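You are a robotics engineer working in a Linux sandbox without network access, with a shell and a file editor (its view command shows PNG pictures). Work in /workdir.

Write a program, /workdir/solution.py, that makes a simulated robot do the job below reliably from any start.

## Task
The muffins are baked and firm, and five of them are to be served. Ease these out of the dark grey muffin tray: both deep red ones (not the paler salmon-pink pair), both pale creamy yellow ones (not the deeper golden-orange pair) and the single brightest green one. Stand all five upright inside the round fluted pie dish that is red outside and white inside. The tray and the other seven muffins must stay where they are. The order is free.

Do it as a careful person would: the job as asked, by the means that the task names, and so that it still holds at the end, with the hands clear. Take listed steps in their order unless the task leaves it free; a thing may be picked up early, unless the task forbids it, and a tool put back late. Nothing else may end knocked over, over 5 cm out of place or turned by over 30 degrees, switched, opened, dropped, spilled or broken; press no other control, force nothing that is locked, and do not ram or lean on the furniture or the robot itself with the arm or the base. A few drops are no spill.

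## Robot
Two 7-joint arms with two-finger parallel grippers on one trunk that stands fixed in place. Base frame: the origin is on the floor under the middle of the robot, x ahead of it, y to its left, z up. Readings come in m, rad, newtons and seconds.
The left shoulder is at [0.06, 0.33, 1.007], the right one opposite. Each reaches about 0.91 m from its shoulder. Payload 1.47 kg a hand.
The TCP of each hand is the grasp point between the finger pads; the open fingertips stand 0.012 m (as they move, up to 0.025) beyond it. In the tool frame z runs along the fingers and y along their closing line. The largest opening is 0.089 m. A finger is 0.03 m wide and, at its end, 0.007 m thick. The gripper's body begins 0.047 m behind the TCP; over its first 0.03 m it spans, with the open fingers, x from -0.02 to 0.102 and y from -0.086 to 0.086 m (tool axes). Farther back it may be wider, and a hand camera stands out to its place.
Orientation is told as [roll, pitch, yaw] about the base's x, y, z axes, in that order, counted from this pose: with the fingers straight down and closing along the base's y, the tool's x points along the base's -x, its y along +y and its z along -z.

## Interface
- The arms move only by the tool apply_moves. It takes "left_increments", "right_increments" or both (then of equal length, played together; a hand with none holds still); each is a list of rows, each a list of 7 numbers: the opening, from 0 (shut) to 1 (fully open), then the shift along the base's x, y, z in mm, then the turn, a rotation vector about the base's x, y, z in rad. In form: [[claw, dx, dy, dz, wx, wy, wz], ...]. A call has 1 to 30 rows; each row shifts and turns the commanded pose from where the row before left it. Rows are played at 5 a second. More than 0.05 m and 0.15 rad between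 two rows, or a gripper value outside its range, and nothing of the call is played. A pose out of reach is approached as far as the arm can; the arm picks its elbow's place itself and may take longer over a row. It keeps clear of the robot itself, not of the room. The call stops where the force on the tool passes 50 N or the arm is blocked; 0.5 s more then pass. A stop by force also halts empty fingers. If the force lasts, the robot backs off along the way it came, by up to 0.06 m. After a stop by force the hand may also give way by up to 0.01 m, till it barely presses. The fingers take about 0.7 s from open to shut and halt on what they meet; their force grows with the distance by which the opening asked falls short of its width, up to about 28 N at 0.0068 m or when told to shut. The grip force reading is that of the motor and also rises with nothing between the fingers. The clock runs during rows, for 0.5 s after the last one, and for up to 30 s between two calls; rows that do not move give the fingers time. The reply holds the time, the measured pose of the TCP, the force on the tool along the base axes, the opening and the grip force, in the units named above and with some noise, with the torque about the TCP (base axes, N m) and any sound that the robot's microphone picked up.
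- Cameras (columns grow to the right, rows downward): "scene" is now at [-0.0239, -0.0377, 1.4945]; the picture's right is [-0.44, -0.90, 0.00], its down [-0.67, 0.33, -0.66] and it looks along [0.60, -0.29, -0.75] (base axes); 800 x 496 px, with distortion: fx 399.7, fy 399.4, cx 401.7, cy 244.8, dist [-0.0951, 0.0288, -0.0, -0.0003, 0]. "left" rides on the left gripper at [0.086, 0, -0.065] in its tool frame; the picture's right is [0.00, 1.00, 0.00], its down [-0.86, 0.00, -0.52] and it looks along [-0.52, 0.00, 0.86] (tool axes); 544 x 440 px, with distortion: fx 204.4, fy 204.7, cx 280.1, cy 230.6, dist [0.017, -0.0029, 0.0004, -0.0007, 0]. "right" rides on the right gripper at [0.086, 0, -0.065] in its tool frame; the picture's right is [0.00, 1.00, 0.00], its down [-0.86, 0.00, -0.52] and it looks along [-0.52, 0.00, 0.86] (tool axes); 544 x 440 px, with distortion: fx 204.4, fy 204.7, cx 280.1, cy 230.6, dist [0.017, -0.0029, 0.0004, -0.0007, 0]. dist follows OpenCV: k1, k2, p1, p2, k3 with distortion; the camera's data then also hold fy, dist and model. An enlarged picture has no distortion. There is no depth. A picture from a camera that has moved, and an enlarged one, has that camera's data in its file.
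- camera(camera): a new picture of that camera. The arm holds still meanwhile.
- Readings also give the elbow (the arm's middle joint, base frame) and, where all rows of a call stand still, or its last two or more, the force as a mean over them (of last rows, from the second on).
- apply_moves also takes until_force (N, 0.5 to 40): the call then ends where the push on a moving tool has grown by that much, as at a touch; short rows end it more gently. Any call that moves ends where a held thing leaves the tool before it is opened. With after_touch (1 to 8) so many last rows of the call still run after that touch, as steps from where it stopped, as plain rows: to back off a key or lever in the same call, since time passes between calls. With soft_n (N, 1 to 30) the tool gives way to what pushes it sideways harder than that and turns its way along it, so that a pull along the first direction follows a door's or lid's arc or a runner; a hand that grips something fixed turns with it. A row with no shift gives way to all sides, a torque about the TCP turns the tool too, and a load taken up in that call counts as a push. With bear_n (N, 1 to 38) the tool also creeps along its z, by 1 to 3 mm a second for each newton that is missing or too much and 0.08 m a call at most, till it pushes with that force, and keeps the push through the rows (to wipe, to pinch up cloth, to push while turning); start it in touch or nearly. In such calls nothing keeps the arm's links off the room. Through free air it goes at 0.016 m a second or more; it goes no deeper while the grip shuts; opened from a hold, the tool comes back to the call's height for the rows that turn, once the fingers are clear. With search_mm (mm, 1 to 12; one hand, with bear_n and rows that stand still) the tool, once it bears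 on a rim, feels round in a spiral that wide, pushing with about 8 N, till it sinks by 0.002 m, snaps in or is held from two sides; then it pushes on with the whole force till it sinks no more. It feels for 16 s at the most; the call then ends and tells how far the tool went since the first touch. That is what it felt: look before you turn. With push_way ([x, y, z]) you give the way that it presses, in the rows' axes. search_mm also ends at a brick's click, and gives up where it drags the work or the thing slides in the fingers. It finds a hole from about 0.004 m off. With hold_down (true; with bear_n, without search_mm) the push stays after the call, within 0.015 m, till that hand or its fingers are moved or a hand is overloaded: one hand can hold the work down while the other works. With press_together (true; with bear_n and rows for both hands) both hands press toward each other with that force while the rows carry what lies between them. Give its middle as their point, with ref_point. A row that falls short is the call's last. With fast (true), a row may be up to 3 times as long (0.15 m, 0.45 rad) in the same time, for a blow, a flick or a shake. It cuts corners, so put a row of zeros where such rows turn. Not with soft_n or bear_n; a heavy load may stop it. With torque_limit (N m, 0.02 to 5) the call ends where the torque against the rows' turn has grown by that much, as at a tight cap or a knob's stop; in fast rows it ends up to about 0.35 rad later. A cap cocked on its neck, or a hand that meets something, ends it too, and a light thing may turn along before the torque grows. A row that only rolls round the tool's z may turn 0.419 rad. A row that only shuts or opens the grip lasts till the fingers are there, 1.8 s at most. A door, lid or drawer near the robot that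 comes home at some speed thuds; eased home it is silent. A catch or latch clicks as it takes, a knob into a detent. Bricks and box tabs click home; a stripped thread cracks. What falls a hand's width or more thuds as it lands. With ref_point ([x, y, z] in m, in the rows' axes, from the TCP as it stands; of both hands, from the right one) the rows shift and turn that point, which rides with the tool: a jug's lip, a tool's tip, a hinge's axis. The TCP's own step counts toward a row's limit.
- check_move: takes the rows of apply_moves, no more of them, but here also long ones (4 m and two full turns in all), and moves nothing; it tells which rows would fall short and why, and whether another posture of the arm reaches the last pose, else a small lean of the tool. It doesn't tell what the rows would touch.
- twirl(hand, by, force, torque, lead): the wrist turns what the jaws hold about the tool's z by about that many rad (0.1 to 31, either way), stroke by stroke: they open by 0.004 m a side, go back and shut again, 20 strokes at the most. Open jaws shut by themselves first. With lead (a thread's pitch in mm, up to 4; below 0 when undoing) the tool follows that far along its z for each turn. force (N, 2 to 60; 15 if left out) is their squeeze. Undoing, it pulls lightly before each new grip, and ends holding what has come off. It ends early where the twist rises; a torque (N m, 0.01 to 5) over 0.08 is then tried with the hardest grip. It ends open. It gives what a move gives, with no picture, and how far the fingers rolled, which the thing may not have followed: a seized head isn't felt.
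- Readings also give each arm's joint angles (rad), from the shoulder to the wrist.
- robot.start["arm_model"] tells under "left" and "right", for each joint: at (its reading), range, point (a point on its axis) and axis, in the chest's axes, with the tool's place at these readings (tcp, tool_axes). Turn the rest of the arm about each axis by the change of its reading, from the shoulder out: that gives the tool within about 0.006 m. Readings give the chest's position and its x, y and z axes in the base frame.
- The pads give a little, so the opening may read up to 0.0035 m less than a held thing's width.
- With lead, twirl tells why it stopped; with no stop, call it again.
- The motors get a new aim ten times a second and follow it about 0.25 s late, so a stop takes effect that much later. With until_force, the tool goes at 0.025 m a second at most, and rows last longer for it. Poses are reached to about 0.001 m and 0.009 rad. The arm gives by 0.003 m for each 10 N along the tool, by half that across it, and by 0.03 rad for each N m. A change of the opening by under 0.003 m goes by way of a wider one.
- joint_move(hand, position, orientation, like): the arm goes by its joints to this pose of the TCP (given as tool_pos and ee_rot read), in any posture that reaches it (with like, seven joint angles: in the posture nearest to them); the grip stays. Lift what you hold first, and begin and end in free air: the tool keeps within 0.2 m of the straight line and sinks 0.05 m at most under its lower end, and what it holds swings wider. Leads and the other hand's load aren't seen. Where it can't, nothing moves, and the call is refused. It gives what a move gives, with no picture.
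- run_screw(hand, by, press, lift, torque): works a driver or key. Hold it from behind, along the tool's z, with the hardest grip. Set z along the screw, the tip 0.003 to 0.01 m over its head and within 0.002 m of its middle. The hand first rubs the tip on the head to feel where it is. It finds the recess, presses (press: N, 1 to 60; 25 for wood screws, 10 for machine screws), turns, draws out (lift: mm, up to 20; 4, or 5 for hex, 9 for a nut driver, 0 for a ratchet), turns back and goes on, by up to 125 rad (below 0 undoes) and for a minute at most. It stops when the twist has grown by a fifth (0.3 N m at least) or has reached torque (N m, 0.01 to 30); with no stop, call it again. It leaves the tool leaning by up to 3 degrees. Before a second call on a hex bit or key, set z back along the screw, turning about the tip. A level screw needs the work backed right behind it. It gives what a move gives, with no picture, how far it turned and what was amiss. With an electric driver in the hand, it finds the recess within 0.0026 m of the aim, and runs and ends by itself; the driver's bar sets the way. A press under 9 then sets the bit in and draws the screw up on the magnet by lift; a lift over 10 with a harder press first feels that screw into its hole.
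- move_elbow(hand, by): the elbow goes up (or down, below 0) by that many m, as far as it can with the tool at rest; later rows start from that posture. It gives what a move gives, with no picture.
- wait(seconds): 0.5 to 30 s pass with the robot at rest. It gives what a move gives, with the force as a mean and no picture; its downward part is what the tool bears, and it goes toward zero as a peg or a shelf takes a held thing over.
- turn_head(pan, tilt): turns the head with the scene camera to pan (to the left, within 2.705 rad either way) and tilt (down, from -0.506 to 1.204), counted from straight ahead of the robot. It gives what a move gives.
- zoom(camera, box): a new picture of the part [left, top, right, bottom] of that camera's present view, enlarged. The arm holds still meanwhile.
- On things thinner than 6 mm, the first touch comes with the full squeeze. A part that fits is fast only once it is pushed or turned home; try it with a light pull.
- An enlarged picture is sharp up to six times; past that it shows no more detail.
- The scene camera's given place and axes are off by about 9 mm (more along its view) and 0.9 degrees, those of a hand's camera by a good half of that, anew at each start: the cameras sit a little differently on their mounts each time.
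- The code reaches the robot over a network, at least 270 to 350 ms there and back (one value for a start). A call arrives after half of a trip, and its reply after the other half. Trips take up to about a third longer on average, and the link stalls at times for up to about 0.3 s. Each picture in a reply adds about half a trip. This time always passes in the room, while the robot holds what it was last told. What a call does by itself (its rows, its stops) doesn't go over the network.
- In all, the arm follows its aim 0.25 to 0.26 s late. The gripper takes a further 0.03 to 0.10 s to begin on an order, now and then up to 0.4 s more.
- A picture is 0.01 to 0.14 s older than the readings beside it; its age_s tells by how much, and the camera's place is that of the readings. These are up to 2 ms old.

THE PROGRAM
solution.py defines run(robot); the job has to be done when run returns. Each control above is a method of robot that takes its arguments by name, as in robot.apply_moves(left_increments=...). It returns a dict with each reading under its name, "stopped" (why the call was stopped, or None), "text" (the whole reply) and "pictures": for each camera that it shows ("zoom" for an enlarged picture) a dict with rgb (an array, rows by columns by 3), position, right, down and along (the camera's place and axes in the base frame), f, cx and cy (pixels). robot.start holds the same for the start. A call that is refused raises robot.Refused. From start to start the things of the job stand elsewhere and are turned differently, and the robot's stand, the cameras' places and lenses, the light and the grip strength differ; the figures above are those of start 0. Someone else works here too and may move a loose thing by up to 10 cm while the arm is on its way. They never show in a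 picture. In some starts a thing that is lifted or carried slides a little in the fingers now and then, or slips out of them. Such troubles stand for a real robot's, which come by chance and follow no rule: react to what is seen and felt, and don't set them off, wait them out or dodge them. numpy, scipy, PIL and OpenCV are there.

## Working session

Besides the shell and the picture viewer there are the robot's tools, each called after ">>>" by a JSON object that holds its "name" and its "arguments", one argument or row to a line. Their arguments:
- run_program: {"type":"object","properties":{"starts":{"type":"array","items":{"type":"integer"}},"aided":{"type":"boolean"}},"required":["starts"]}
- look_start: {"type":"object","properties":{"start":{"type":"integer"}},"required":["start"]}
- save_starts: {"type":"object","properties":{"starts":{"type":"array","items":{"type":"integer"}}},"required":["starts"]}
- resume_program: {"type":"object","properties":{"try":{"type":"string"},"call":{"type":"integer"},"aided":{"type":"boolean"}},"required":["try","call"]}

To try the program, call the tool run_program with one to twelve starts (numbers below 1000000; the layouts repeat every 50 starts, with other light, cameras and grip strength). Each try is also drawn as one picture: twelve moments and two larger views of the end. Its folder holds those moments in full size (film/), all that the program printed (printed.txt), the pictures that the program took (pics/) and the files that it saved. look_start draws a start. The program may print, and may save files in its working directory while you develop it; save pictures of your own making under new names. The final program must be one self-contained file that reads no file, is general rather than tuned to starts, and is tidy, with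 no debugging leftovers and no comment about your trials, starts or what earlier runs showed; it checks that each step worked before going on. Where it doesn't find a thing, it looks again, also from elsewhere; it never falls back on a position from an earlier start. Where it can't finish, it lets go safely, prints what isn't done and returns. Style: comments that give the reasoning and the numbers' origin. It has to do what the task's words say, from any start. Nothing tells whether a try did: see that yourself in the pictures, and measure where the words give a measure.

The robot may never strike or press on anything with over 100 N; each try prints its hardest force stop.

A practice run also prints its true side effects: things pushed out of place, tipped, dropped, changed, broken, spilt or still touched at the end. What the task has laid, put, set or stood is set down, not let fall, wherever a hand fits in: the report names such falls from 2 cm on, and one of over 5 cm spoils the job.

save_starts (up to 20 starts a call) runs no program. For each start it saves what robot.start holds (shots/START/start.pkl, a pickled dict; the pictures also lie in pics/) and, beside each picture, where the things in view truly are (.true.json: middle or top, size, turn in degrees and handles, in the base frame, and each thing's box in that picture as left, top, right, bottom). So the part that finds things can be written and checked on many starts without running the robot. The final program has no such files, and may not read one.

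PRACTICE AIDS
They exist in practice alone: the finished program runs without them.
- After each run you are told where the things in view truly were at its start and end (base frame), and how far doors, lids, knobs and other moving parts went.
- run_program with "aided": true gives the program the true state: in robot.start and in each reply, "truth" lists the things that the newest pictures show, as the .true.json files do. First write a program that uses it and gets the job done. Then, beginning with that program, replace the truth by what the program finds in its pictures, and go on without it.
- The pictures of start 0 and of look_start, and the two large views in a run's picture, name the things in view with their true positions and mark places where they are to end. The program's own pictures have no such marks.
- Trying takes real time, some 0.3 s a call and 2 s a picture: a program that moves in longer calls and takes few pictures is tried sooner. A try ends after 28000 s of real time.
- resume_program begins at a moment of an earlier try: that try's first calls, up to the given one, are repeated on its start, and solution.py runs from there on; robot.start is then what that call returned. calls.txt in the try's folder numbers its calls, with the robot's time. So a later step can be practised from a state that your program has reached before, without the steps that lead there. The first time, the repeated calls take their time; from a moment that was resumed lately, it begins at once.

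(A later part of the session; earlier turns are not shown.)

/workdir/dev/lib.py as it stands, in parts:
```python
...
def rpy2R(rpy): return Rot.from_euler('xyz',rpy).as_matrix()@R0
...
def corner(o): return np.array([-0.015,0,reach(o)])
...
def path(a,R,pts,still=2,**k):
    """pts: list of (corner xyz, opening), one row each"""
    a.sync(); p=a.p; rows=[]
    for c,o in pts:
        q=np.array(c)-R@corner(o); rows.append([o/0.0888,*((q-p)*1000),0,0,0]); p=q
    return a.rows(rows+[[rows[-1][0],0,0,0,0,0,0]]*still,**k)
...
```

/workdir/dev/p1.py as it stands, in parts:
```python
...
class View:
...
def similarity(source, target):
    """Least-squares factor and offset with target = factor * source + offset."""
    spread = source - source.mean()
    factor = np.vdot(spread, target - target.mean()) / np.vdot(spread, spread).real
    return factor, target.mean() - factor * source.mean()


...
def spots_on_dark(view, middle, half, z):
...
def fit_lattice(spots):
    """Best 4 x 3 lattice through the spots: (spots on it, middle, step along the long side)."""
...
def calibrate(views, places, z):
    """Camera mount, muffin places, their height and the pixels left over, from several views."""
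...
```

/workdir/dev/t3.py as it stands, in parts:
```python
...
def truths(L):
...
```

>>> {"name": "run_program", "arguments": {
  "starts": [0,1,3,4,7,10,12,16,27,36],
  "aided": true
}}

```text
start 0: the program ran to its end; ended at 159 s after 97 calls; force stops 0; side effects: none; picture: runs/012_start0/film.png
truly, at the start (base frame, m): bright green muffin middle [0.519, -0.372, 0.989]; pie dish top [0.477, -0.697, 0.947], turned 4.0 degrees; yellow muffin middle [0.519, -0.288, 0.989]; yellow muffin middle [0.519, -0.205, 0.989]; red muffin middle [0.436, -0.288, 0.989]; red muffin middle [0.436, -0.204, 0.988]; pink muffin middle [0.436, -0.372, 0.989]; muffin tin middle [0.519, -0.33, 0.982], turned -90.0 degrees; olive green muffin middle [0.603, -0.205, 0.989]; oven glove middle [0.519, -0.329, 0.954], turned 0.0 degrees; olive green muffin middle [0.603, -0.288, 0.989]; pink muffin middle [0.435, -0.454, 0.987]; orange muffin middle [0.603, -0.372, 0.989]; cooker front right knob middle [0.477, -0.075, 0.825], turned to 0.0 degrees (shut 0.0, open 160.0); pale green muffin middle [0.519, -0.455, 0.988]; cooker back right knob middle [0.477, 0.015, 0.825], turned to 0.0 degrees (shut 0.0, open 160.0)
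truly, at the end (base frame, m): bright green muffin middle [0.418, -0.723, 0.965]; pie dish top [0.477, -0.697, 0.947], turned 4.0 degrees; yellow muffin middle [0.456, -0.657, 0.965]; yellow muffin middle [0.519, -0.649, 0.965]; red muffin middle [0.485, -0.763, 0.965]; red muffin middle [0.537, -0.737, 0.965]; pie dish middle [0.477, -0.697, 0.962], turned 4.0 degrees; pink muffin middle [0.434, -0.453, 0.987]; pale green muffin middle [0.518, -0.456, 0.988]; orange muffin middle [0.601, -0.457, 0.988]; pink muffin middle [0.436, -0.371, 0.989]; orange muffin middle [0.603, -0.374, 0.989]; cooling rack middle [0.77, -0.65, 0.949], turned -90.0 degrees; muffin tin middle [0.518, -0.33, 0.983], turned -91.0 degrees; oven glove middle [0.519, -0.329, 0.954], turned 0.0 degrees; cooker oven dial middle [0.477, 0.15, 0.825], turned to 0.0 degrees (shut 0.0, open 260.0)
truly, parts that move: cooker front right knob turns from 0 (shut) to 160 (open) degrees: 0 at the start, 0 to 0 on the way, 0 at the end; cooker back right knob turns from 0 (shut) to 160 (open) degrees: 0 at the start, 0 to 0 on the way, 0 at the end; top drawer slides from 0 (shut) to 615 (open) mm: 0 at the start, 0 to 0 on the way, 0 at the end; cooker oven dial turns from 0 (shut) to 260 (open) degrees: 0 at the start, 0 to 0 on the way, 0 at the end
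RESEAT False
ow lies on the row's line, as far along as the tool got
dish (0.476-0.697j) 0.9848 [('r', 0.031, 0.875), ('r', 0.031, 0.771), ('y', 0.031, 0.792), ('y', 0.031, 0.771), ('g', 0.031, 0.812)]
missing {}

start 1: the program ran to its end; ended at 201 s after 114 calls; force stops 0; side effects: none; picture: runs/012_start1/film.png
truly, at the start (base frame, m): bright green muffin middle [0.519, -0.322, 0.989]; pie dish top [0.466, -0.626, 0.947], turned 88.0 degrees; yellow muffin middle [0.519, -0.238, 0.989]; yellow muffin middle [0.519, -0.155, 0.989]; red muffin middle [0.436, -0.238, 0.989]; red muffin middle [0.436, -0.154, 0.988]; pink muffin middle [0.436, -0.322, 0.989]; muffin tin middle [0.519, -0.28, 0.982], turned -90.0 degrees; olive green muffin middle [0.603, -0.155, 0.989]; oven glove middle [0.519, -0.279, 0.954], turned 0.0 degrees; olive green muffin middle [0.603, -0.238, 0.989]; pink muffin middle [0.435, -0.404, 0.987]; cooker front right knob middle [0.477, -0.025, 0.825], turned to 0.0 degrees (shut 0.0, open 160.0)
truly, at the end (base frame, m): bright green muffin middle [0.413, -0.661, 0.965]; pie dish top [0.466, -0.626, 0.947], turned 88.0 degrees; yellow muffin middle [0.412, -0.588, 0.965]; yellow muffin middle [0.484, -0.565, 0.965]; red muffin middle [0.485, -0.685, 0.965]; red muffin middle [0.523, -0.626, 0.965]; pie dish middle [0.466, -0.626, 0.962], turned 88.0 degrees; pink muffin middle [0.432, -0.408, 0.982]; pale green muffin middle [0.516, -0.411, 0.98]; orange muffin middle [0.6, -0.413, 0.978]; pink muffin middle [0.435, -0.325, 0.99]; orange muffin middle [0.603, -0.329, 0.984]; muffin tin middle [0.519, -0.282, 0.984], turned -91.0 degrees; oven glove middle [0.519, -0.279, 0.954], turned 0.0 degrees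; cooling rack middle [0.77, -0.6, 0.949], turned -90.0 degrees; olive green muffin middle [0.604, -0.245, 0.99]
truly, parts that move: cooker front right knob turns from 0 (shut) to 160 (open) degrees: 0 at the start, 0 to 0 on the way, 0 at the end; cooker back right knob turns from 0 (shut) to 160 (open) degrees: 0 at the start, 0 to 0 on the way, 0 at the end; top drawer slides from 0 (shut) to 615 (open) mm: 0 at the start, 0 to 0 on the way, 0 at the end
RESEAT False
ow lies on the row's line, as far along as the tool got
dish (0.465-0.625j) 0.9861 [('r', 0.031, 0.812), ('y', 0.031, 0.792), ('r', 0.031, 0.875), ('y', 0.031, 0.812), ('g', 0.031, 0.812)]
missing {}

start 3: the program ran to its end; ended at 203 s after 114 calls; force stops 0; side effects: none; picture: runs/012_start3/film.png
truly, at the start (base frame, m): bright green muffin middle [0.519, -0.322, 0.989]; pie dish top [0.472, -0.815, 0.947], turned -90.0 degrees; yellow muffin middle [0.519, -0.238, 0.989]; yellow muffin middle [0.519, -0.155, 0.989]; red muffin middle [0.436, -0.238, 0.989]; red muffin middle [0.436, -0.154, 0.988]; pink muffin middle [0.436, -0.322, 0.989]; muffin tin middle [0.519, -0.28, 0.982], turned -90.0 degrees; olive green muffin middle [0.603, -0.154, 0.989]; oven glove middle [0.519, -0.278, 0.954], turned 0.0 degrees; olive green muffin middle [0.603, -0.238, 0.989]; pink muffin middle [0.435, -0.404, 0.987]; orange muffin middle [0.603, -0.322, 0.989]; pale green muffin middle [0.52, -0.405, 0.988]; cooker oven dial middle [0.477, 0.2, 0.825], turned to 0.0 degrees (shut 0.0, open 260.0); cooker front right knob middle [0.477, -0.025, 0.825], turned to 0.0 degrees (shut 0.0, open 160.0)
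truly, at the end (base frame, m): bright green muffin middle [0.404, -0.797, 0.965]; pie dish top [0.472, -0.815, 0.947], turned -90.0 degrees; yellow muffin middle [0.467, -0.75, 0.965]; yellow muffin middle [0.529, -0.79, 0.965]; red muffin middle [0.438, -0.866, 0.965]; red muffin middle [0.514, -0.861, 0.965]; pie dish middle [0.472, -0.815, 0.962], turned -90.0 degrees; cooker oven dial middle [0.477, 0.2, 0.825], turned to 0.0 degrees (shut 0.0, open 260.0); wooden coaster middle [0.48, -1.1, 0.944], turned -90.0 degrees; cooker back right knob middle [0.477, 0.065, 0.825], turned to 0.0 degrees (shut 0.0, open 160.0); side plate middle [0.75, -0.925, 0.95], turned -90.0 degrees; pink muffin middle [0.435, -0.409, 0.982]; large burner cap middle [0.64, 0.057, 0.901], turned -90.0 degrees; pale green muffin middle [0.519, -0.409, 0.98]; cooker back left knob middle [0.477, 0.335, 0.825], turned to 0.0 degrees (shut 0.0, open 160.0); large burner crown middle [0.64, 0.057, 0.892], turned -90.0 degrees
truly, parts that move: cooker oven dial turns from 0 (shut) to 260 (open) degrees: 0 at the start, 0 to 0 on the way, 0 at the end; cooker front right knob turns from 0 (shut) to 160 (open) degrees: 0 at the start, 0 to 0 on the way, 0 at the end; top drawer slides from 0 (shut) to 615 (open) mm: 0 at the start, 0 to 0 on the way, 0 at the end; cooker back right knob turns from 0 (shut) to 160 (open) degrees: 0 at the start, 0 to 0 on the way, 0 at the end; cooker back left knob turns from 0 (shut) to 160 (open) degrees: 0 at the start, 0 to 0 on the way, 0 at the end; kitchen scale tare button slides from 0 (shut) to 2 (open) mm: -0 at the start, -0 to -0 on the way, -0 at the end
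RESEAT False
333 0.4375] [-0.01 -0.07] 1.9 0.0471
   touch 0.007 None
dish (0.471-0.815j) 0.9864 [('r', 0.031, 0.854), ('r', 0.03, 0.854), ('y', 0.031, 0.812), ('y', 0.031, 0.854), ('g', 0.031, 0.896)]
missing {}

start 4: the program ran to its end; ended at 199 s after 109 calls; force stops 0; side effects: none; picture: runs/012_start4/film.png
truly, at the start (base frame, m): bright green muffin middle [0.519, -0.372, 0.989]; pie dish top [0.496, -0.727, 0.947], turned 179.0 degrees; yellow muffin middle [0.519, -0.288, 0.989]; yellow muffin middle [0.519, -0.205, 0.989]; red muffin middle [0.436, -0.288, 0.989]; red muffin middle [0.436, -0.204, 0.988]; pink muffin middle [0.436, -0.372, 0.989]; muffin tin middle [0.519, -0.33, 0.982], turned -90.0 degrees; olive green muffin middle [0.603, -0.205, 0.989]; oven glove middle [0.519, -0.329, 0.954], turned 0.0 degrees; olive green muffin middle [0.603, -0.288, 0.989]; pink muffin middle [0.435, -0.454, 0.987]; cooker oven dial middle [0.477, 0.15, 0.825], turned to 0.0 degrees (shut 0.0, open 260.0); orange muffin middle [0.603, -0.372, 0.989]; pale green muffin middle [0.519, -0.455, 0.988]; cooker front right knob middle [0.477, -0.075, 0.825], turned to 0.0 degrees (shut 0.0, open 160.0)
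truly, at the end (base frame, m): bright green muffin middle [0.43, -0.724, 0.965]; pie dish top [0.496, -0.727, 0.947], turned 179.0 degrees; yellow muffin middle [0.473, -0.663, 0.965]; yellow muffin middle [0.544, -0.69, 0.965]; red muffin middle [0.48, -0.786, 0.965]; red muffin middle [0.547, -0.759, 0.965]; pie dish middle [0.496, -0.727, 0.962], turned 179.0 degrees; pink muffin middle [0.431, -0.453, 0.987]; pale green muffin middle [0.514, -0.456, 0.988]; orange muffin middle [0.598, -0.458, 0.988]; cooling rack middle [0.77, -0.65, 0.949], turned -90.0 degrees; pink muffin middle [0.434, -0.371, 0.989]; cooker oven dial middle [0.477, 0.15, 0.825], turned to 0.0 degrees (shut 0.0, open 260.0); orange muffin middle [0.601, -0.375, 0.989]; cooker back left knob middle [0.477, 0.285, 0.825], turned to 0.0 degrees (shut 0.0, open 160.0); cooker back right knob middle [0.477, 0.015, 0.825], turned to 0.0 degrees (shut 0.0, open 160.0)
truly, parts that move: cooker oven dial turns from 0 (shut) to 260 (open) degrees: 0 at the start, 0 to 0 on the way, 0 at the end; cooker front right knob turns from 0 (shut) to 160 (open) degrees: 0 at the start, 0 to 0 on the way, 0 at the end; top drawer slides from 0 (shut) to 615 (open) mm: 0 at the start, 0 to 0 on the way, 0 at the end; cooker back right knob turns from 0 (shut) to 160 (open) degrees: 0 at the start, 0 to 0 on the way, 0 at the end; cooker back left knob turns from 0 (shut) to 160 (open) degrees: 0 at the start, 0 to 0 on the way, 0 at the end
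RESEAT False
ow lies on the row's line, as far along as the tool got
dish (0.497-0.727j) 0.9859 [('r', 0.031, 0.938), ('r', 0.031, 0.833), ('y', 0.031, 0.854), ('y', 0.032, 0.771), ('g', 0.031, 0.833)]
missing {}

start 7: the program ran to its end; ended at 206 s after 109 calls; force stops 0; side effects: none; picture: runs/012_start7/film.png
truly, at the start (base frame, m): bright green muffin middle [0.519, -0.372, 0.989]; pie dish top [0.472, -0.892, 0.947], turned 92.0 degrees; yellow muffin middle [0.519, -0.288, 0.989]; yellow muffin middle [0.519, -0.205, 0.989]; red muffin middle [0.436, -0.288, 0.989]; red muffin middle [0.436, -0.204, 0.988]; pink muffin middle [0.436, -0.372, 0.989]; muffin tin middle [0.519, -0.33, 0.982], turned -90.0 degrees; olive green muffin middle [0.603, -0.205, 0.989]; oven glove middle [0.519, -0.329, 0.954], turned 0.0 degrees; olive green muffin middle [0.603, -0.288, 0.989]; pink muffin middle [0.435, -0.454, 0.987]; cooker oven dial middle [0.477, 0.15, 0.825], turned to 0.0 degrees (shut 0.0, open 260.0); cooker back right knob middle [0.477, 0.015, 0.825], turned to 0.0 degrees (shut 0.0, open 160.0); orange muffin middle [0.603, -0.372, 0.989]; pale green muffin middle [0.519, -0.455, 0.988]
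truly, at the end (base frame, m): bright green muffin middle [0.411, -0.87, 0.965]; pie dish top [0.472, -0.892, 0.947], turned 92.0 degrees; yellow muffin middle [0.47, -0.827, 0.965]; yellow muffin middle [0.528, -0.869, 0.965]; red muffin middle [0.436, -0.944, 0.965]; red muffin middle [0.508, -0.94, 0.965]; pie dish middle [0.472, -0.892, 0.962], turned 92.0 degrees; wooden coaster middle [0.48, -1.15, 0.944], turned -90.0 degrees; cooker oven dial middle [0.477, 0.15, 0.825], turned to 0.0 degrees (shut 0.0, open 260.0); cooker back right knob middle [0.477, 0.015, 0.825], turned to 0.0 degrees (shut 0.0, open 160.0); side plate middle [0.75, -0.975, 0.95], turned -90.0 degrees; large burner cap middle [0.64, 0.007, 0.901], turned -90.0 degrees; large burner crown middle [0.64, 0.007, 0.892], turned -90.0 degrees; cooker back left knob middle [0.477, 0.285, 0.825], turned to 0.0 degrees (shut 0.0, open 160.0); cooker front right knob middle [0.477, -0.075, 0.825], turned to 0.0 degrees (shut 0.0, open 160.0); small burner cap middle [0.643, 0.293, 0.901], turned -90.0 degrees
truly, parts that move: cooker oven dial turns from 0 (shut) to 260 (open) degrees: 0 at the start, 0 to 0 on the way, 0 at the end; cooker back right knob turns from 0 (shut) to 160 (open) degrees: 0 at the start, 0 to 0 on the way, 0 at the end; top drawer slides from 0 (shut) to 615 (open) mm: 0 at the start, 0 to 0 on the way, 0 at the end; cooker back left knob turns from 0 (shut) to 160 (open) degrees: 0 at the start, 0 to 0 on the way, 0 at the end; cooker front right knob turns from 0 (shut) to 160 (open) degrees: 0 at the start, 0 to 0 on the way, 0 at the end
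RESEAT False
58 0.4583] [-0.01 -0.06] 1.4 0.0471
   touch 0.007 None
dish (0.472-0.892j) 0.9861 [('r', 0.031, 0.938), ('r', 0.031, 0.833), ('y', 0.031, 0.771), ('y', 0.031, 0.812), ('g', 0.031, 0.833)]
missing {}

start 10: the program ran to its end; ended at 179 s after 100 calls; force stops 0; side effects: none; picture: runs/012_start10/film.png
truly, at the start (base frame, m): bright green muffin middle [0.519, -0.322, 0.989]; pie dish top [0.48, -0.696, 0.947], turned 2.0 degrees; yellow muffin middle [0.519, -0.238, 0.989]; yellow muffin middle [0.519, -0.155, 0.989]; red muffin middle [0.436, -0.238, 0.989]; red muffin middle [0.436, -0.154, 0.988]; pink muffin middle [0.436, -0.322, 0.989]; muffin tin middle [0.519, -0.28, 0.982], turned -90.0 degrees; oven glove middle [0.519, -0.278, 0.954], turned 0.0 degrees; olive green muffin middle [0.603, -0.154, 0.989]; pink muffin middle [0.435, -0.404, 0.987]; olive green muffin middle [0.603, -0.238, 0.989]; pale green muffin middle [0.52, -0.405, 0.988]; orange muffin middle [0.603, -0.322, 0.989]; cooker oven dial middle [0.477, 0.2, 0.825], turned to 0.0 degrees (shut 0.0, open 260.0); orange muffin middle [0.603, -0.405, 0.989]
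truly, at the end (base frame, m): bright green muffin middle [0.432, -0.719, 0.966]; pie dish top [0.48, -0.696, 0.947], turned 2.0 degrees; yellow muffin middle [0.45, -0.654, 0.965]; yellow muffin middle [0.522, -0.647, 0.965]; red muffin middle [0.479, -0.758, 0.965]; red muffin middle [0.535, -0.719, 0.965]; pie dish middle [0.48, -0.696, 0.962], turned 2.0 degrees; pink muffin middle [0.434, -0.404, 0.986]; pale green muffin middle [0.518, -0.406, 0.986]; orange muffin middle [0.601, -0.408, 0.985]; pink muffin middle [0.436, -0.322, 0.989]; cooling rack middle [0.77, -0.6, 0.949], turned -90.0 degrees; cooker oven dial middle [0.477, 0.2, 0.825], turned to 0.0 degrees (shut 0.0, open 260.0); orange muffin middle [0.603, -0.324, 0.988]; oven glove middle [0.519, -0.279, 0.954], turned 0.0 degrees; cooker back right knob middle [0.477, 0.065, 0.825], turned to 0.0 degrees (shut 0.0, open 160.0)
truly, parts that move: cooker oven dial turns from 0 (shut) to 260 (open) degrees: 0 at the start, 0 to 0 on the way, 0 at the end; top drawer slides from 0 (shut) to 615 (open) mm: 0 at the start, 0 to 0 on the way, 0 at the end; cooker front right knob turns from 0 (shut) to 160 (open) degrees: 0 at the start, 0 to 0 on the way, 0 at the end; cooker back right knob turns from 0 (shut) to 160 (open) degrees: 0 at the start, 0 to 0 on the way, 0 at the end; cooker back left knob turns from 0 (shut) to 160 (open) degrees: 0 at the start, 0 to 0 on the way, 0 at the end
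RESEAT True
0305 0.5417 0.5625]
   hold None [-0.02 -0.05] 1.4 0.0474
dish (0.48-0.696j) 0.9862 [('r', 0.031, 0.875), ('y', 0.031, 0.833), ('r', 0.03, 0.854), ('y', 0.031, 0.771), ('g', 0.031, 0.729)]
missing {}

start 12: the program ran to its end; ended at 196 s after 109 calls; force stops 0; side effects: none; picture: runs/012_start12/film.png
truly, at the start (base frame, m): bright green muffin middle [0.519, -0.122, 0.989]; pie dish top [0.462, -0.432, 0.947], turned -2.0 degrees; yellow muffin middle [0.519, -0.038, 0.989]; yellow muffin middle [0.519, 0.045, 0.989]; red muffin middle [0.436, -0.038, 0.989]; red muffin middle [0.436, 0.046, 0.988]; pink muffin middle [0.436, -0.122, 0.989]; muffin tin middle [0.519, -0.08, 0.982], turned -90.0 degrees; pink muffin middle [0.435, -0.204, 0.987]; oven glove middle [0.519, -0.079, 0.954], turned 0.0 degrees; pale green muffin middle [0.52, -0.205, 0.988]; olive green muffin middle [0.603, -0.038, 0.989]; olive green muffin middle [0.603, 0.045, 0.989]; orange muffin middle [0.603, -0.122, 0.989]; cooker back right knob middle [0.477, 0.265, 0.825], turned to 0.0 degrees (shut 0.0, open 160.0); orange muffin middle [0.603, -0.205, 0.989]
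truly, at the end (base frame, m): bright green muffin middle [0.439, -0.492, 0.965]; pie dish top [0.462, -0.432, 0.947], turned -2.0 degrees; yellow muffin middle [0.399, -0.431, 0.965]; yellow muffin middle [0.441, -0.375, 0.965]; red muffin middle [0.51, -0.471, 0.965]; red muffin middle [0.511, -0.397, 0.965]; pie dish middle [0.462, -0.432, 0.962], turned -2.0 degrees; pink muffin middle [0.435, -0.205, 0.986]; pale green muffin middle [0.519, -0.206, 0.987]; orange muffin middle [0.603, -0.207, 0.986]; pink muffin middle [0.437, -0.122, 0.989]; cooling rack middle [0.77, -0.4, 0.949], turned -90.0 degrees; orange muffin middle [0.603, -0.123, 0.988]; oven glove middle [0.519, -0.079, 0.954], turned 0.0 degrees; muffin tin middle [0.519, -0.08, 0.983], turned -91.0 degrees; cooker back right knob middle [0.477, 0.265, 0.825], turned to 0.0 degrees (shut 0.0, open 160.0)
truly, parts that move: cooker back right knob turns from 0 (shut) to 160 (open) degrees: 0 at the start, 0 to 0 on the way, 0 at the end; cooker front right knob turns from 0 (shut) to 160 (open) degrees: 0 at the start, 0 to 0 on the way, 0 at the end; top drawer slides from 0 (shut) to 615 (open) mm: 0 at the start, 0 to 0 on the way, 0 at the end
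RESEAT False
 now lies on the row's line, as far along as the tool got
dish (0.462-0.432j) 0.9856 [('r', 0.03, 0.875), ('r', 0.031, 0.792), ('g', 0.031, 0.875), ('y', 0.031, 0.792), ('y', 0.032, 0.75)]
missing {}

start 16: the program ran to its end; ended at 199 s after 109 calls; force stops 0; side effects: none; picture: runs/012_start16/film.png
truly, at the start (base frame, m): bright green muffin middle [0.569, -0.322, 0.989]; pie dish top [0.533, -0.713, 0.947], turned -96.0 degrees; yellow muffin middle [0.569, -0.238, 0.989]; yellow muffin middle [0.569, -0.155, 0.989]; red muffin middle [0.486, -0.238, 0.989]; red muffin middle [0.486, -0.154, 0.988]; pink muffin middle [0.486, -0.322, 0.989]; muffin tin middle [0.569, -0.28, 0.982], turned -90.0 degrees; olive green muffin middle [0.653, -0.154, 0.989]; oven glove middle [0.569, -0.278, 0.954], turned 0.0 degrees; olive green muffin middle [0.653, -0.238, 0.989]; pink muffin middle [0.485, -0.404, 0.987]; orange muffin middle [0.653, -0.322, 0.989]; cooker front right knob middle [0.527, -0.025, 0.825], turned to 0.0 degrees (shut 0.0, open 160.0); pale green muffin middle [0.57, -0.405, 0.988]; cooker back right knob middle [0.527, 0.065, 0.825], turned to 0.0 degrees (shut 0.0, open 160.0)
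truly, at the end (base frame, m): bright green muffin middle [0.466, -0.712, 0.965]; pie dish top [0.533, -0.713, 0.947], turned -96.0 degrees; yellow muffin middle [0.513, -0.652, 0.965]; yellow muffin middle [0.578, -0.676, 0.965]; red muffin middle [0.511, -0.772, 0.965]; red muffin middle [0.58, -0.745, 0.965]; pie dish middle [0.533, -0.713, 0.962], turned -96.0 degrees; pink muffin middle [0.484, -0.404, 0.987]; pale green muffin middle [0.568, -0.405, 0.987]; orange muffin middle [0.651, -0.406, 0.987]; cooling rack middle [0.82, -0.6, 0.949], turned -90.0 degrees; pink muffin middle [0.485, -0.322, 0.989]; orange muffin middle [0.652, -0.323, 0.989]; side plate middle [0.8, -0.925, 0.95], turned -90.0 degrees; oven glove middle [0.569, -0.279, 0.954], turned 0.0 degrees; muffin tin middle [0.569, -0.28, 0.983], turned -91.0 degrees
truly, parts that move: cooker front right knob turns from 0 (shut) to 160 (open) degrees: 0 at the start, 0 to 0 on the way, 0 at the end; cooker back right knob turns from 0 (shut) to 160 (open) degrees: 0 at the start, 0 to 0 on the way, 0 at the end; top drawer slides from 0 (shut) to 615 (open) mm: 0 at the start, 0 to 0 on the way, 0 at the end
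RESEAT False
now lies on the row's line, as far along as the tool got
dish (0.532-0.713j) 0.9849 [('r', 0.03, 0.958), ('r', 0.031, 0.875), ('g', 0.031, 0.896), ('y', 0.031, 0.812), ('y', 0.032, 0.812)]
missing {}

start 27: the program ran to its end; ended at 203 s after 109 calls; force stops 0; side effects: none; picture: runs/012_start27/film.png
truly, at the start (base frame, m): bright green muffin middle [0.619, -0.122, 0.989]; pie dish top [0.575, -0.547, 0.947], turned 177.0 degrees; yellow muffin middle [0.619, -0.038, 0.989]; yellow muffin middle [0.619, 0.045, 0.989]; red muffin middle [0.536, -0.038, 0.989]; red muffin middle [0.536, 0.046, 0.988]; pink muffin middle [0.536, -0.122, 0.989]; pink muffin middle [0.535, -0.204, 0.987]; muffin tin middle [0.619, -0.08, 0.982], turned -90.0 degrees; oven glove middle [0.619, -0.079, 0.954], turned 0.0 degrees; pale green muffin middle [0.62, -0.205, 0.988]
truly, at the end (base frame, m): bright green muffin middle [0.519, -0.578, 0.965]; pie dish top [0.575, -0.547, 0.947], turned 177.0 degrees; yellow muffin middle [0.528, -0.505, 0.965]; yellow muffin middle [0.6, -0.49, 0.965]; red muffin middle [0.585, -0.609, 0.965]; red muffin middle [0.635, -0.554, 0.965]; pie dish middle [0.575, -0.547, 0.962], turned 177.0 degrees; pink muffin middle [0.533, -0.204, 0.987]; pale green muffin middle [0.617, -0.207, 0.988]; orange muffin middle [0.701, -0.209, 0.988]; wooden coaster middle [0.58, -0.9, 0.944], turned -90.0 degrees; cooling rack middle [0.87, -0.4, 0.949], turned -90.0 degrees; side plate middle [0.85, -0.725, 0.95], turned -90.0 degrees; pink muffin middle [0.535, -0.122, 0.989]
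truly, parts that move: cooker front right knob turns from 0 (shut) to 160 (open) degrees: 0 at the start, 0 to 0 on the way, 0 at the end; top drawer slides from 0 (shut) to 615 (open) mm: 0 at the start, 0 to 0 on the way, 0 at the end; cooker back right knob turns from 0 (shut) to 160 (open) degrees: 0 at the start, 0 to 0 on the way, 0 at the end; kitchen scale tare button slides from 0 (shut) to 2 (open) mm: -0 at the start, -0 to -0 on the way, -0 at the end
RESEAT False
ow lies on the row's line, as far along as the tool got
dish (0.575-0.547j) 0.9824 [('r', 0.031, 0.833), ('r', 0.031, 0.812), ('y', 0.031, 0.792), ('y', 0.031, 0.854), ('g', 0.031, 0.917)]
missing {}

start 36: the program ran to its end; ended at 204 s after 109 calls; force stops 0; side effects: none; picture: runs/012_start36/film.png
truly, at the start (base frame, m): bright green muffin middle [0.519, -0.122, 0.989]; pie dish top [0.491, -0.509, 0.947], turned -179.0 degrees; yellow muffin middle [0.519, -0.038, 0.989]; yellow muffin middle [0.519, 0.045, 0.989]; red muffin middle [0.436, -0.038, 0.989]; red muffin middle [0.436, 0.046, 0.988]; pink muffin middle [0.436, -0.122, 0.989]; muffin tin middle [0.519, -0.08, 0.982], turned -90.0 degrees; pink muffin middle [0.435, -0.204, 0.987]; oven glove middle [0.519, -0.079, 0.954], turned 0.0 degrees; pale green muffin middle [0.52, -0.205, 0.988]; olive green muffin middle [0.603, -0.038, 0.989]; orange muffin middle [0.603, -0.122, 0.989]; olive green muffin middle [0.603, 0.045, 0.989]; orange muffin middle [0.603, -0.205, 0.989]; small burner cap middle [0.643, 0.543, 0.901], turned -90.0 degrees
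truly, at the end (base frame, m): bright green muffin middle [0.461, -0.566, 0.965]; pie dish top [0.491, -0.509, 0.947], turned -179.0 degrees; yellow muffin middle [0.433, -0.496, 0.965]; yellow muffin middle [0.487, -0.448, 0.965]; red muffin middle [0.534, -0.558, 0.965]; red muffin middle [0.547, -0.487, 0.965]; pie dish middle [0.491, -0.509, 0.962], turned -179.0 degrees; pink muffin middle [0.434, -0.207, 0.985]; pale green muffin middle [0.518, -0.206, 0.984]; small burner cap middle [0.643, 0.543, 0.901], turned -90.0 degrees; cooker oven dial middle [0.478, 0.4, 0.825], turned to 0.0 degrees (shut 0.0, open 260.0); small burner crown middle [0.643, 0.543, 0.892], turned -90.0 degrees; cooker back left knob middle [0.477, 0.535, 0.825], turned to 0.0 degrees (shut 0.0, open 160.0); orange muffin middle [0.602, -0.206, 0.983]; cooling rack middle [0.77, -0.4, 0.949], turned -90.0 degrees; cooker front left knob middle [0.477, 0.625, 0.825], turned to 0.0 degrees (shut 0.0, open 160.0)
truly, parts that move: top drawer slides from 0 (shut) to 615 (open) mm: 0 at the start, 0 to 0 on the way, 0 at the end; cooker oven dial turns from 0 (shut) to 260 (open) degrees: 0 at the start, 0 to 0 on the way, 0 at the end; cooker back left knob turns from 0 (shut) to 160 (open) degrees: 0 at the start, 0 to 0 on the way, 0 at the end; cooker front right knob turns from 0 (shut) to 160 (open) degrees: 0 at the start, 0 to 0 on the way, 0 at the end; cooker back right knob turns from 0 (shut) to 160 (open) degrees: 0 at the start, 0 to 0 on the way, 0 at the end; cooker front left knob turns from 0 (shut) to 160 (open) degrees: 0 at the start, 0 to 0 on the way, 0 at the end
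RESEAT False
4375 0.4583] [-0.01 -0.03] 2.0 0.0461
   touch 0.007 None
dish (0.491-0.51j) 0.9849 [('r', 0.031, 0.979), ('r', 0.031, 0.833), ('y', 0.031, 0.792), ('g', 0.031, 0.812), ('y', 0.031, 0.75)]
missing {}
```

```bash
cd /workdir && cat > dev/an.py <<'E'
import sys,pickle,numpy as np,glob
sys.path.insert(0,'/workdir/dev')
from lib import rpy2R,corner
def load(d): return pickle.load(open(d+'/log.pkl','rb'))
def walk(L):
    last=L[0]
    for i,d in enumerate(L):
        if 'right_tool_pos' in d: last=d
        c=np.array(last['right_tool_pos'])+rpy2R(last['right_ee_rot'])@corner(last['right_opening'])
        M=[t for t in d.get('truth',[]) if t['name'].endswith('muffin')]
        m=min(M,key=lambda t:np.linalg.norm(np.array(t['centre'])-c)) if M else None
        tin=[t for t in d.get('truth',[]) if t['name']=='muffin tin']
        yield i,d,last,c,m,(tin[0] if tin else None)
def detail(dr,a,b):
    for i,d,l,c,m,tin in walk(load(dr)):
        if a<=i<=b:
            print(i,d['call'][:6],(d['who'] or [''])[-1].split(':')[0][:12],'t%.0f'%l['clock'],'c',np.round(c,3),'o%.0f g%.1f Fz%.1f'%(l['right_opening']*1000,l['right_gripper_force'],l['right_wrist_force'][2]),
              m and (m['name'][:3],np.round((np.array(m['centre'])-c)*1000).astype(int).tolist(),m.get('tilt','')),tin and tin['tilt'],(d.get('stopped') or '')[:28])
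if __name__=='__main__':
    if len(sys.argv)>2: detail(sys.argv[1],int(sys.argv[2]),int(sys.argv[3]))
    else:
      for dr in sorted(glob.glob('runs/%s_*'%sys.argv[1])):
        out=''
        for i,d,l,c,m,tin in walk(load(dr)):
            w=(d['who'] or [''])[-1].split(':')[0]
            if d['call']!='apply_moves' or m is None: continue
            dz=(c[2]-m['centre'][2])*1000; dx=np.linalg.norm(c[:2]-m['centre'][:2])*1000
            if w=='hover_over_cup': out+='\n  %d %s:'%(i,m['name'][:3])
            elif w in('ease_out','take','set_in_dish') and l['right_opening']<0.053: out+=' %s%.0f%s%s'%({'ease_out':'','take':'T','set_in_dish':'D'}[w],dz,'(dx%.0f)'%dx if dx>5 else '',{'':'','the force on the tool c':'*'}.get((d['stopped'] or '')[:23],'!'))+('/%d°'%tin['tilt'] if tin and tin['tilt']>1 else '')
        print(dr,out.replace('\n  ',' | '))
E
python dev/an.py 012
```

```text
runs/012_start0  | 15 red: 1 -1/3° 3 2 T-8 T-8 D-7 | 31 yel: -0 -3 2 2 T-9 T-8 D-8 | 47 red: -1 -2 4 1 T-9 T-8 D-8 | 63 yel: -0 -2 3 2 T-9 T-8 D-9 | 79 bri: -0/4° -1/4° 3/5° 2/2° T-9 T-9 D-8 D-9!
runs/012_start1  | 15 red: 0 -1/2° 4 3 T-7 T-7 D-7 D-9! | 34 yel: 1 -1 4 3 T-7 T-6 D-6 D-7! | 53 red: 2 -1 5 3 T-8 T-7 D-7 D-9! | 72 yel: 0 -3 3 4 T-7 T-7 D-7 D-8 | 91 bri: 53/5° | 96 bri: 4/4° 0/5° 6/5° 3 T-8 T-8/3° D-7/5° D-8!/5°
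runs/012_start10  | 15 red: 0 -2 2 3 T-7 T-7 D-7 D-7 | 34 yel: 1 -3 1 1 T-9 T-9 D-9 D-10 | 53 red: 0 -3 2 1 T-8 T-8 D-7 | 69 yel: 1 -3 2 1 T-8 T-7 D-7 | 85 bri: 1/4° -1/4° 2/5° 1/3° T-8 T-8/2° D-8
runs/012_start12  | 15 red: 0 -2/2° 3 3 T-7 T-7 D-7 D-8 | 34 yel: -3 -4 1 1 T-8 T-9 D-9 D-10 | 53 red: -0 -2 3 2 T-7 T-8 D-7 D-9! | 72 yel: 2 -2 3 3 T-8 T-7 D-7 D-8 | 91 bri: 2/4° -1/5° 4/5° 3/2° T-8 T-8 D-8 D-9!
runs/012_start16  | 15 red: 1 -1/2° 4 3 T-7 T-7 D-7 D-8! | 34 yel: 0 -3 2 2 T-9 T-8 D-8 D-10! | 53 red: 1 -2 4 3 T-8 T-8 D-8 D-9 | 72 yel: -2 -4 2 2 T-8 T-8 D-8 D-9! | 91 bri: 1/4° -1/4° 5/5° 1 T-7 T-7 D-7 D-9!
runs/012_start27  | 15 red: -1 -1/2° 4 2 T-10 T-10 D-10 D-12! | 34 yel: 1 -3 2 1 T-11 T-11 D-11 D-12! | 53 red: 0 -3 2 1 T-10 T-10 D-10 D-12! | 72 yel: -2 -3 2 1 T-9 T-9 D-9 D-11! | 91 bri: -0/4° -1/4° 3/5° 1/2° T-10 T-9 D-9 D-10!
runs/012_start3  | 15 red: 1 -1/2° 4 3 T-7 T-7 D-6 D-8! | 34 yel: -0 -3 3 2 T-7 T-7 D-7 D-7 | 53 red: -1 -3 3 3 T-6 T-5 D-5 D-7! | 72 yel: 2 -2 3 3 T-5 T-5 D-4 D-5! | 91 bri: 6! 54/4° | 96 bri: 4/4° 0/4° 6/3° 4/2° T-8 T-7/3° D-7 D-8
runs/012_start36  | 15 red: 9/3° 2/3° 7 4 T-8 T-8 D-8 D-9! | 34 yel: -1 -3 2 2 T-8 T-8 D-8 D-9! | 53 red: 0 -2 4 3 T-8 T-7 D-6 D-8! | 72 yel: 1 -3 2 2 T-8 T-8 D-8 D-10! | 91 bri: 1/4° -1/4° 3/5° 1/3° T-9/2° T-9/2° D-8 D-9
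runs/012_start4  | 15 red: -0 -1/2° 3 2 T-6 T-6 D-6 D-7! | 34 yel: -0 -2 2 2 T-10 T-10 D-10 D-11! | 53 red: 1 -3 3 2 T-8 T-8 D-8 D-10! | 72 yel: -1 -3 2 1 T-8 T-8 D-8 D-9! | 91 bri: -1/4° -2/4° 3/5° 1 T-7 T-7 D-7 D-8!
runs/012_start7  | 15 red: 1 -0/2° 5 4 T-6 T-6 D-5 D-7! | 34 yel: 1 -2 4 3 T-7 T-7 D-6 D-8 | 53 red: 1 -2 4 3 T-8 T-7 D-7 D-9 | 72 yel: 1 -2 3 3 T-7 T-7 D-7 D-7 | 91 bri: -1/5° -1/4° 3/5° 2/3° T-7 T-7 D-7 D-8
```

```bash
cd /workdir && cut -c1-230 runs/012_start0/out.txt | head -22; echo; python dev/an.py runs/012_start0 22 32; echo; python dev/an.py runs/012_start1 86 104; echo; python dev/an.py runs/012_start3 90 102;  python dev/an.py runs/012_start36 15 22; grep -h touch runs/012_start27/out.txt | head -1
```

```text
dish (0.476-0.697j) 0.9845 []
   stand [0.0009 0.0295 0.6458 0.7292]
   hold None [-0.02 -0.07] 2.4 0.0474
dish (0.476-0.697j) 0.9844 [('r', 0.03, 0.917)]
   stand [0.0009 0.0302 0.6875 0.7083]
   hold None [-0.04 -0.09] 1.8 0.046
dish (0.476-0.697j) 0.9849 [('r', 0.03, 0.917), ('y', 0.031, 0.771)]
   stand [0.0014 0.0302 0.6667 0.7083]
   hold None [-0.06 -0.1 ] 1.1 0.0476
dish (0.476-0.697j) 0.9847 [('r', 0.031, 0.875), ('r', 0.031, 0.771), ('y', 0.031, 0.792)]
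   stand [0.002  0.0303 0.6458 0.7083]
   hold None [-0.   -0.01] 2.0 0.0476
dish (0.476-0.697j) 0.9851 [('r', 0.031, 0.896), ('r', 0.031, 0.792), ('y', 0.031, 0.812), ('y', 0.031, 0.771)]
   stand [0.0022 0.03   0.6875 0.7083]
   hold [0.0025 0.0307 0.3542 0.3542] [-0.02 -0.05] 2.2 0.0475
   touch 0.0086 stopped in row 17 (right hand): the force on the tool changed by as much as was asked; the commanded pose now lies on the row's line, as far along as the tool got
dish (0.476-0.697j) 0.9848 [('r', 0.031, 0.875), ('r', 0.031, 0.771), ('y', 0.031, 0.792), ('y', 0.031, 0.771), ('g', 0.031, 0.812)]
missing {}

22 apply_ ease_out t37 c [ 0.477 -0.245  1.016] o64 g0.1 Fz0.0 ('red', [0, -1, -1], '') 0 
23 camera standing_und t37 c [ 0.477 -0.245  1.016] o64 g0.1 Fz0.0 ('red', [0, -1, -1], '') 0 
24 apply_ take t40 c [ 0.478 -0.245  1.007] o47 g3.2 Fz0.6 ('red', [-1, -2, 8], '') 0 
25 apply_ take t41 c [ 0.478 -0.245  1.034] o47 g1.6 Fz-0.4 ('red', [-1, -2, 8], '') 0 
26 apply_ set_in_dish t45 c [ 0.535 -0.72   1.035] o47 g2.4 Fz-0.8 ('red', [-2, 1, 7], '') 0 
27 camera set_in_dish t45 c [ 0.535 -0.72   1.035] o47 g2.4 Fz-0.8 ('red', [-2, 1, 7], '') 0 
28 apply_ work t46 c [ 0.535 -0.721  1.038] o47 g2.4 Fz0.0 ('red', [-2, 1, 8], '') 0 
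29 apply_ look_at t48 c [ 0.425 -0.676  1.113] o89 g0.1 Fz-0.1 ('red', [112, -61, -148], '') 0 
30 camera look_at t48 c [ 0.425 -0.676  1.113] o89 g0.1 Fz-0.1 ('red', [112, -61, -148], '') 0 
31 apply_ hover_over_c t52 c [ 0.519 -0.205  1.04 ] o64 g0.0 Fz-0.2 ('yel', [1, 0, -51], '') 0 
32 camera hover_over_c t52 c [ 0.519 -0.205  1.04 ] o64 g0.0 Fz-0.2 ('yel', [1, 0, -51], '') 0 

86 apply_ set_in_dish t155 c [ 0.414 -0.588  0.954] o62 g0.0 Fz0.7 ('yel', [-2, 0, 11], '') 0 
87 apply_ set_in_dish t156 c [ 0.415 -0.588  1.04 ] o62 g0.0 Fz0.4 ('yel', [-3, 0, -75], '') 0 
88 apply_ work t158 c [ 0.415 -0.587  1.04 ] o62 g0.2 Fz-0.9 ('yel', [-3, -1, -75], '') 0 
89 apply_ look_at t159 c [ 0.41  -0.625  1.114] o88 g0.1 Fz0.2 ('yel', [2, 37, -149], '') 0 
90 camera look_at t159 c [ 0.41  -0.625  1.114] o88 g0.1 Fz0.2 ('yel', [2, 37, -149], '') 0 
91 apply_ hover_over_c t162 c [ 0.516 -0.322  1.041] o64 g0.1 Fz-0.6 ('bri', [1, -1, -52], '') 0 
92 camera hover_over_c t162 c [ 0.516 -0.322  1.041] o64 g0.1 Fz-0.6 ('bri', [1, -1, -52], '') 0 
93 apply_ ease_out t165 c [ 0.515 -0.324  1.002] o64 g0.1 Fz-0.7 ('bri', [2, 1, -13], '') 0 
94 apply_ ease_out t166 c [ 0.515 -0.321  0.993] o54 g0.2 Fz0.7 ('bri', [0, -1, -8], '') 1 stopped in row 5 (right hand
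95 apply_ ease_out t168 c [ 0.516 -0.32   1.04 ] o50 g0.1 Fz0.4 ('bri', [0, -3, -53], '') 5 
96 apply_ hover_over_c t170 c [ 0.516 -0.323  1.04 ] o64 g0.0 Fz-0.1 ('bri', [0, 0, -53], '') 5 
97 camera hover_over_c t170 c [ 0.516 -0.323  1.04 ] o64 g0.0 Fz-0.1 ('bri', [0, 0, -53], '') 5 
98 apply_ ease_out t172 c [ 0.517 -0.322  1.002] o64 g0.1 Fz0.2 ('bri', [-1, -1, -15], '') 5 
99 apply_ ease_out t175 c [ 0.516 -0.323  0.986] o51 g0.4 Fz4.3 ('bri', [0, -2, -4], '') 4 
100 apply_ ease_out t176 c [ 0.516 -0.323  0.984] o41 g2.7 Fz5.3 ('bri', [0, -2, 0], '') 5 
101 apply_ ease_out t178 c [ 0.515 -0.323  1.026] o42 g1.7 Fz-0.6 ('bri', [-1, -2, -6], '') 5 
102 apply_ ease_out t180 c [ 0.477 -0.274  1.019] o42 g1.9 Fz2.7 ('bri', [-1, -1, -3], '') 1 
103 apply_ ease_out t182 c [ 0.476 -0.275  1.016] o64 g0.0 Fz0.1 ('bri', [0, 1, -1], '') 0 
104 camera standing_und t182 c [ 0.476 -0.275  1.016] o64 g0.0 Fz0.1 ('bri', [0, 1, -1], '') 0 

90 camera look_at t160 c [ 0.434 -0.772  1.117] o89 g0.0 Fz-0.9 ('yel', [33, 22, -152], '') None 
91 apply_ hover_over_c t165 c [ 0.517 -0.324  1.04 ] o64 g0.2 Fz0.6 ('bri', [2, 2, -51], '') 0 
92 camera hover_over_c t165 c [ 0.517 -0.324  1.04 ] o64 g0.2 Fz0.6 ('bri', [2, 2, -51], '') 0 
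93 apply_ ease_out t167 c [ 0.52  -0.322  1.002] o64 g0.0 Fz0.3 ('bri', [-1, 0, -13], '') 0 
94 apply_ ease_out t169 c [ 0.518 -0.321  0.99 ] o50 g0.9 Fz1.4 ('bri', [0, 0, -6], '') 1 stopped in row 7 (right hand
95 apply_ ease_out t171 c [ 0.519 -0.319  1.041] o51 g0.1 Fz0.2 ('bri', [-1, -3, -54], '') 4 
96 apply_ hover_over_c t173 c [ 0.517 -0.321  1.041] o64 g0.1 Fz-0.3 ('bri', [1, -1, -54], '') 4 
97 camera hover_over_c t173 c [ 0.517 -0.321  1.041] o64 g0.1 Fz-0.3 ('bri', [1, -1, -54], '') 4 
98 apply_ ease_out t175 c [ 0.518 -0.322  1.001] o64 g0.1 Fz1.0 ('bri', [0, 0, -14], '') 5 
99 apply_ ease_out t177 c [ 0.518 -0.322  0.986] o51 g0.2 Fz3.7 ('bri', [0, -2, -4], '') 4 
100 apply_ ease_out t179 c [ 0.519 -0.322  0.984] o44 g2.2 Fz5.7 ('bri', [-1, -2, 0], '') 4 
101 apply_ ease_out t181 c [ 0.517 -0.321  1.028] o44 g1.4 Fz-1.7 ('bri', [0, -1, -6], '') 3 
102 apply_ ease_out t183 c [ 0.476 -0.278  1.02 ] o44 g2.1 Fz2.1 ('bri', [0, 0, -4], '') 2 
15 apply_ hover_over_c t28 c [0.434 0.043 1.038] o64 g0.1 Fz0.0 ('red', [2, 3, -50], '') 0 
16 camera hover_over_c t28 c [0.434 0.043 1.038] o64 g0.1 Fz0.0 ('red', [2, 3, -50], '') 0 
17 apply_ ease_out t31 c [0.437 0.045 1.001] o64 g0.1 Fz-0.3 ('red', [-1, 1, -13], '') 0 
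18 apply_ ease_out t34 c [0.44  0.045 0.987] o52 g1.6 Fz6.1 ('red', [-1, 0, -9], '') 3 
19 apply_ ease_out t35 c [0.438 0.046 0.982] o44 g1.5 Fz4.5 ('red', [-1, 0, -2], '') 3 
20 apply_ ease_out t37 c [0.437 0.045 1.026] o44 g0.9 Fz-1.0 ('red', [-1, 0, -7], '') 0 
21 apply_ ease_out t39 c [0.481 0.003 1.018] o44 g1.2 Fz2.6 ('red', [-1, 0, -4], '') 0 
22 apply_ ease_out t41 c [0.478 0.003 1.015] o64 g0.1 Fz-0.3 ('red', [5, 1, 0], '') 0 
   touch 0.0087 stopped in row 17 (right hand): the force on the tool changed by as much as was asked; the commanded pose now lies on the row's line, as far along as the tool got
```

```bash
cd /workdir && cat > dev/t8.py <<'E'
import sys,glob; sys.path.insert(0,'dev'); sys.path.insert(0,'.')
import numpy as np, solution as S
from an import load
from t3 import truths
for dr in sorted(glob.glob('runs/%s_*'%sys.argv[1])):
    L=load(dr); cams=[i for i,d in enumerate(L) if d['call']=='camera' and 'right' in d['pictures']]
    TP=np.array([complex(*u['centre'][:2]) for u in truths(L[:cams[3]+1])]); out=dr[5:]
    for idx in ([0,1,2,3],[0,1,2,3,4],[0,1,2,3,6]):
        V=[S.View(L[cams[k]]['pictures']['right'],opening=L[cams[k]-1]['right_opening']) for k in idx]
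        c,f,st=S.fit_lattice(S.spots_on_dark(V[2],TP.mean(),0.35,0.997)); mount,pl,lv,err=S.calibrate(V,f+st*S.CELLS,0.997)
        e=(pl-TP[np.abs(TP[:,None]-pl).argmin(0)]).mean()
        out+=' | e %4.1f %4.1f z %4.1f pitch %.2f rms %.2f'%(e.real*1000,e.imag*1000,(lv-0.9955)*1000,abs(S.similarity(S.CELLS,pl)[0])*1000,err)
    print(out,np.round(mount[:3]*1000),[L[i]['pictures']['right']['age_s'] for i in cams[:4]])
L=load('runs/012_start1'); print(L[94]['text'][:700])
E
python -W ignore dev/t8.py 012
```

```text
012_start0 | e -0.3  0.1 z -0.6 pitch 83.50 rms 0.11 | e -0.2  0.1 z -0.7 pitch 83.34 rms 0.11 | e  2.8 -1.0 z  1.5 pitch 83.62 rms inf [0. 0. 0.] [0.076, 0.102, 0.091, 0.084]
012_start1 | e -0.4  0.2 z  0.5 pitch 83.59 rms 0.15 | e -0.4  0.3 z  0.5 pitch 83.62 rms 0.13 | e -3.2  2.3 z  1.5 pitch 82.78 rms inf [0. 0. 0.] [0.113, 0.103, 0.106, 0.116]
012_start10 | e -0.5 -0.2 z  0.3 pitch 83.91 rms 0.12 | e -0.4 -0.2 z  0.2 pitch 83.85 rms 0.11 | e -5.3 -4.6 z  1.5 pitch 84.41 rms inf [0. 0. 0.] [0.046, 0.05, 0.038, 0.028]
012_start12 | e  0.3  0.2 z  0.0 pitch 83.78 rms 0.13 | e  0.3  0.2 z -0.1 pitch 83.62 rms 0.13 | e  4.2  6.3 z  1.5 pitch 83.38 rms inf [0. 0. 0.] [0.034, 0.027, 0.025, 0.031]
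012_start16 | e -0.5 -0.5 z -0.3 pitch 83.52 rms 0.10 | e -0.5 -0.4 z -0.4 pitch 83.45 rms 0.12 | e  0.3  4.0 z  1.5 pitch 83.75 rms inf [0. 0. 0.] [0.03, 0.026, 0.021, 0.046]
012_start27 | e  0.5  0.2 z -2.5 pitch 83.61 rms 0.08 | e  0.1  0.2 z -1.4 pitch 83.63 rms 0.09 | e  0.6  0.2 z -2.7 pitch 83.61 rms 0.09 [-1. -4. -2.] [0.036, 0.021, 0.046, 0.015]
012_start3 | e -0.8 -0.2 z  1.0 pitch 83.67 rms 0.12 | e -0.7 -0.2 z  1.0 pitch 83.74 rms 0.13 | e  2.5  8.5 z  1.5 pitch 81.39 rms inf [0. 0. 0.] [0.135, 0.134, 0.123, 0.122]
012_start36 | e  0.7 -0.7 z -0.3 pitch 83.55 rms 0.10 | e  0.6 -0.7 z -0.3 pitch 83.71 rms 0.11 | e -4.3  0.1 z  1.5 pitch 80.07 rms inf [0. 0. 0.] [0.033, 0.028, 0.032, 0.047]
012_start4 | e  1.0 -0.2 z -0.1 pitch 83.82 rms 0.17 | e  1.0 -0.2 z -0.3 pitch 83.78 rms 0.16 | e  0.3  4.8 z  1.5 pitch 82.37 rms inf [0. 0. 0.] [0.094, 0.106, 0.091, 0.105]
012_start7 | e  0.8 -0.2 z  0.9 pitch 83.72 rms 0.14 | e  0.9 -0.2 z  0.8 pitch 83.73 rms 0.15 | e  2.3  3.3 z  1.5 pitch 81.72 rms inf [0. 0. 0.] [0.031, 0.023, 0.036, 0.021]
clock: 166.4
left_tool_pos: [0.3522, 0.1705, 1.2693]
left_ee_rot: [0.0, 0.0, 0.0]
left_wrist_force: [-1.2, -0.3, 0.0]
left_ft_torque: [0.03, 0.02, -0.01]
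left_opening: 0.0889
left_gripper_force: 0.1
left_joint angles: [0.864, -0.265, -0.262, 1.395, -0.075, 2.002, -2.562]
left_elbow: [0.0524, 0.3568, 1.3005]
right_tool_pos: [0.5118, -0.325, 1.0198]
right_ee_rot: [-0.003, 0.789, -2.283]
right_wrist_force: [-0.5, -0.6, 0.7]
right_ft_torque: [0.03, 0.04, 0.01]
right_opening: 0.054
right_gripper_force: 0.2
right_joint angles: [0.417, -0.403, -0.597, 2.438, 0.691, 0.733, -1.501]
right_elbow: [0.0045, -0.3869, 1.2915]
right joints allow a turn about the tool's z of: [4.712, -2.793]
chest position: 
```

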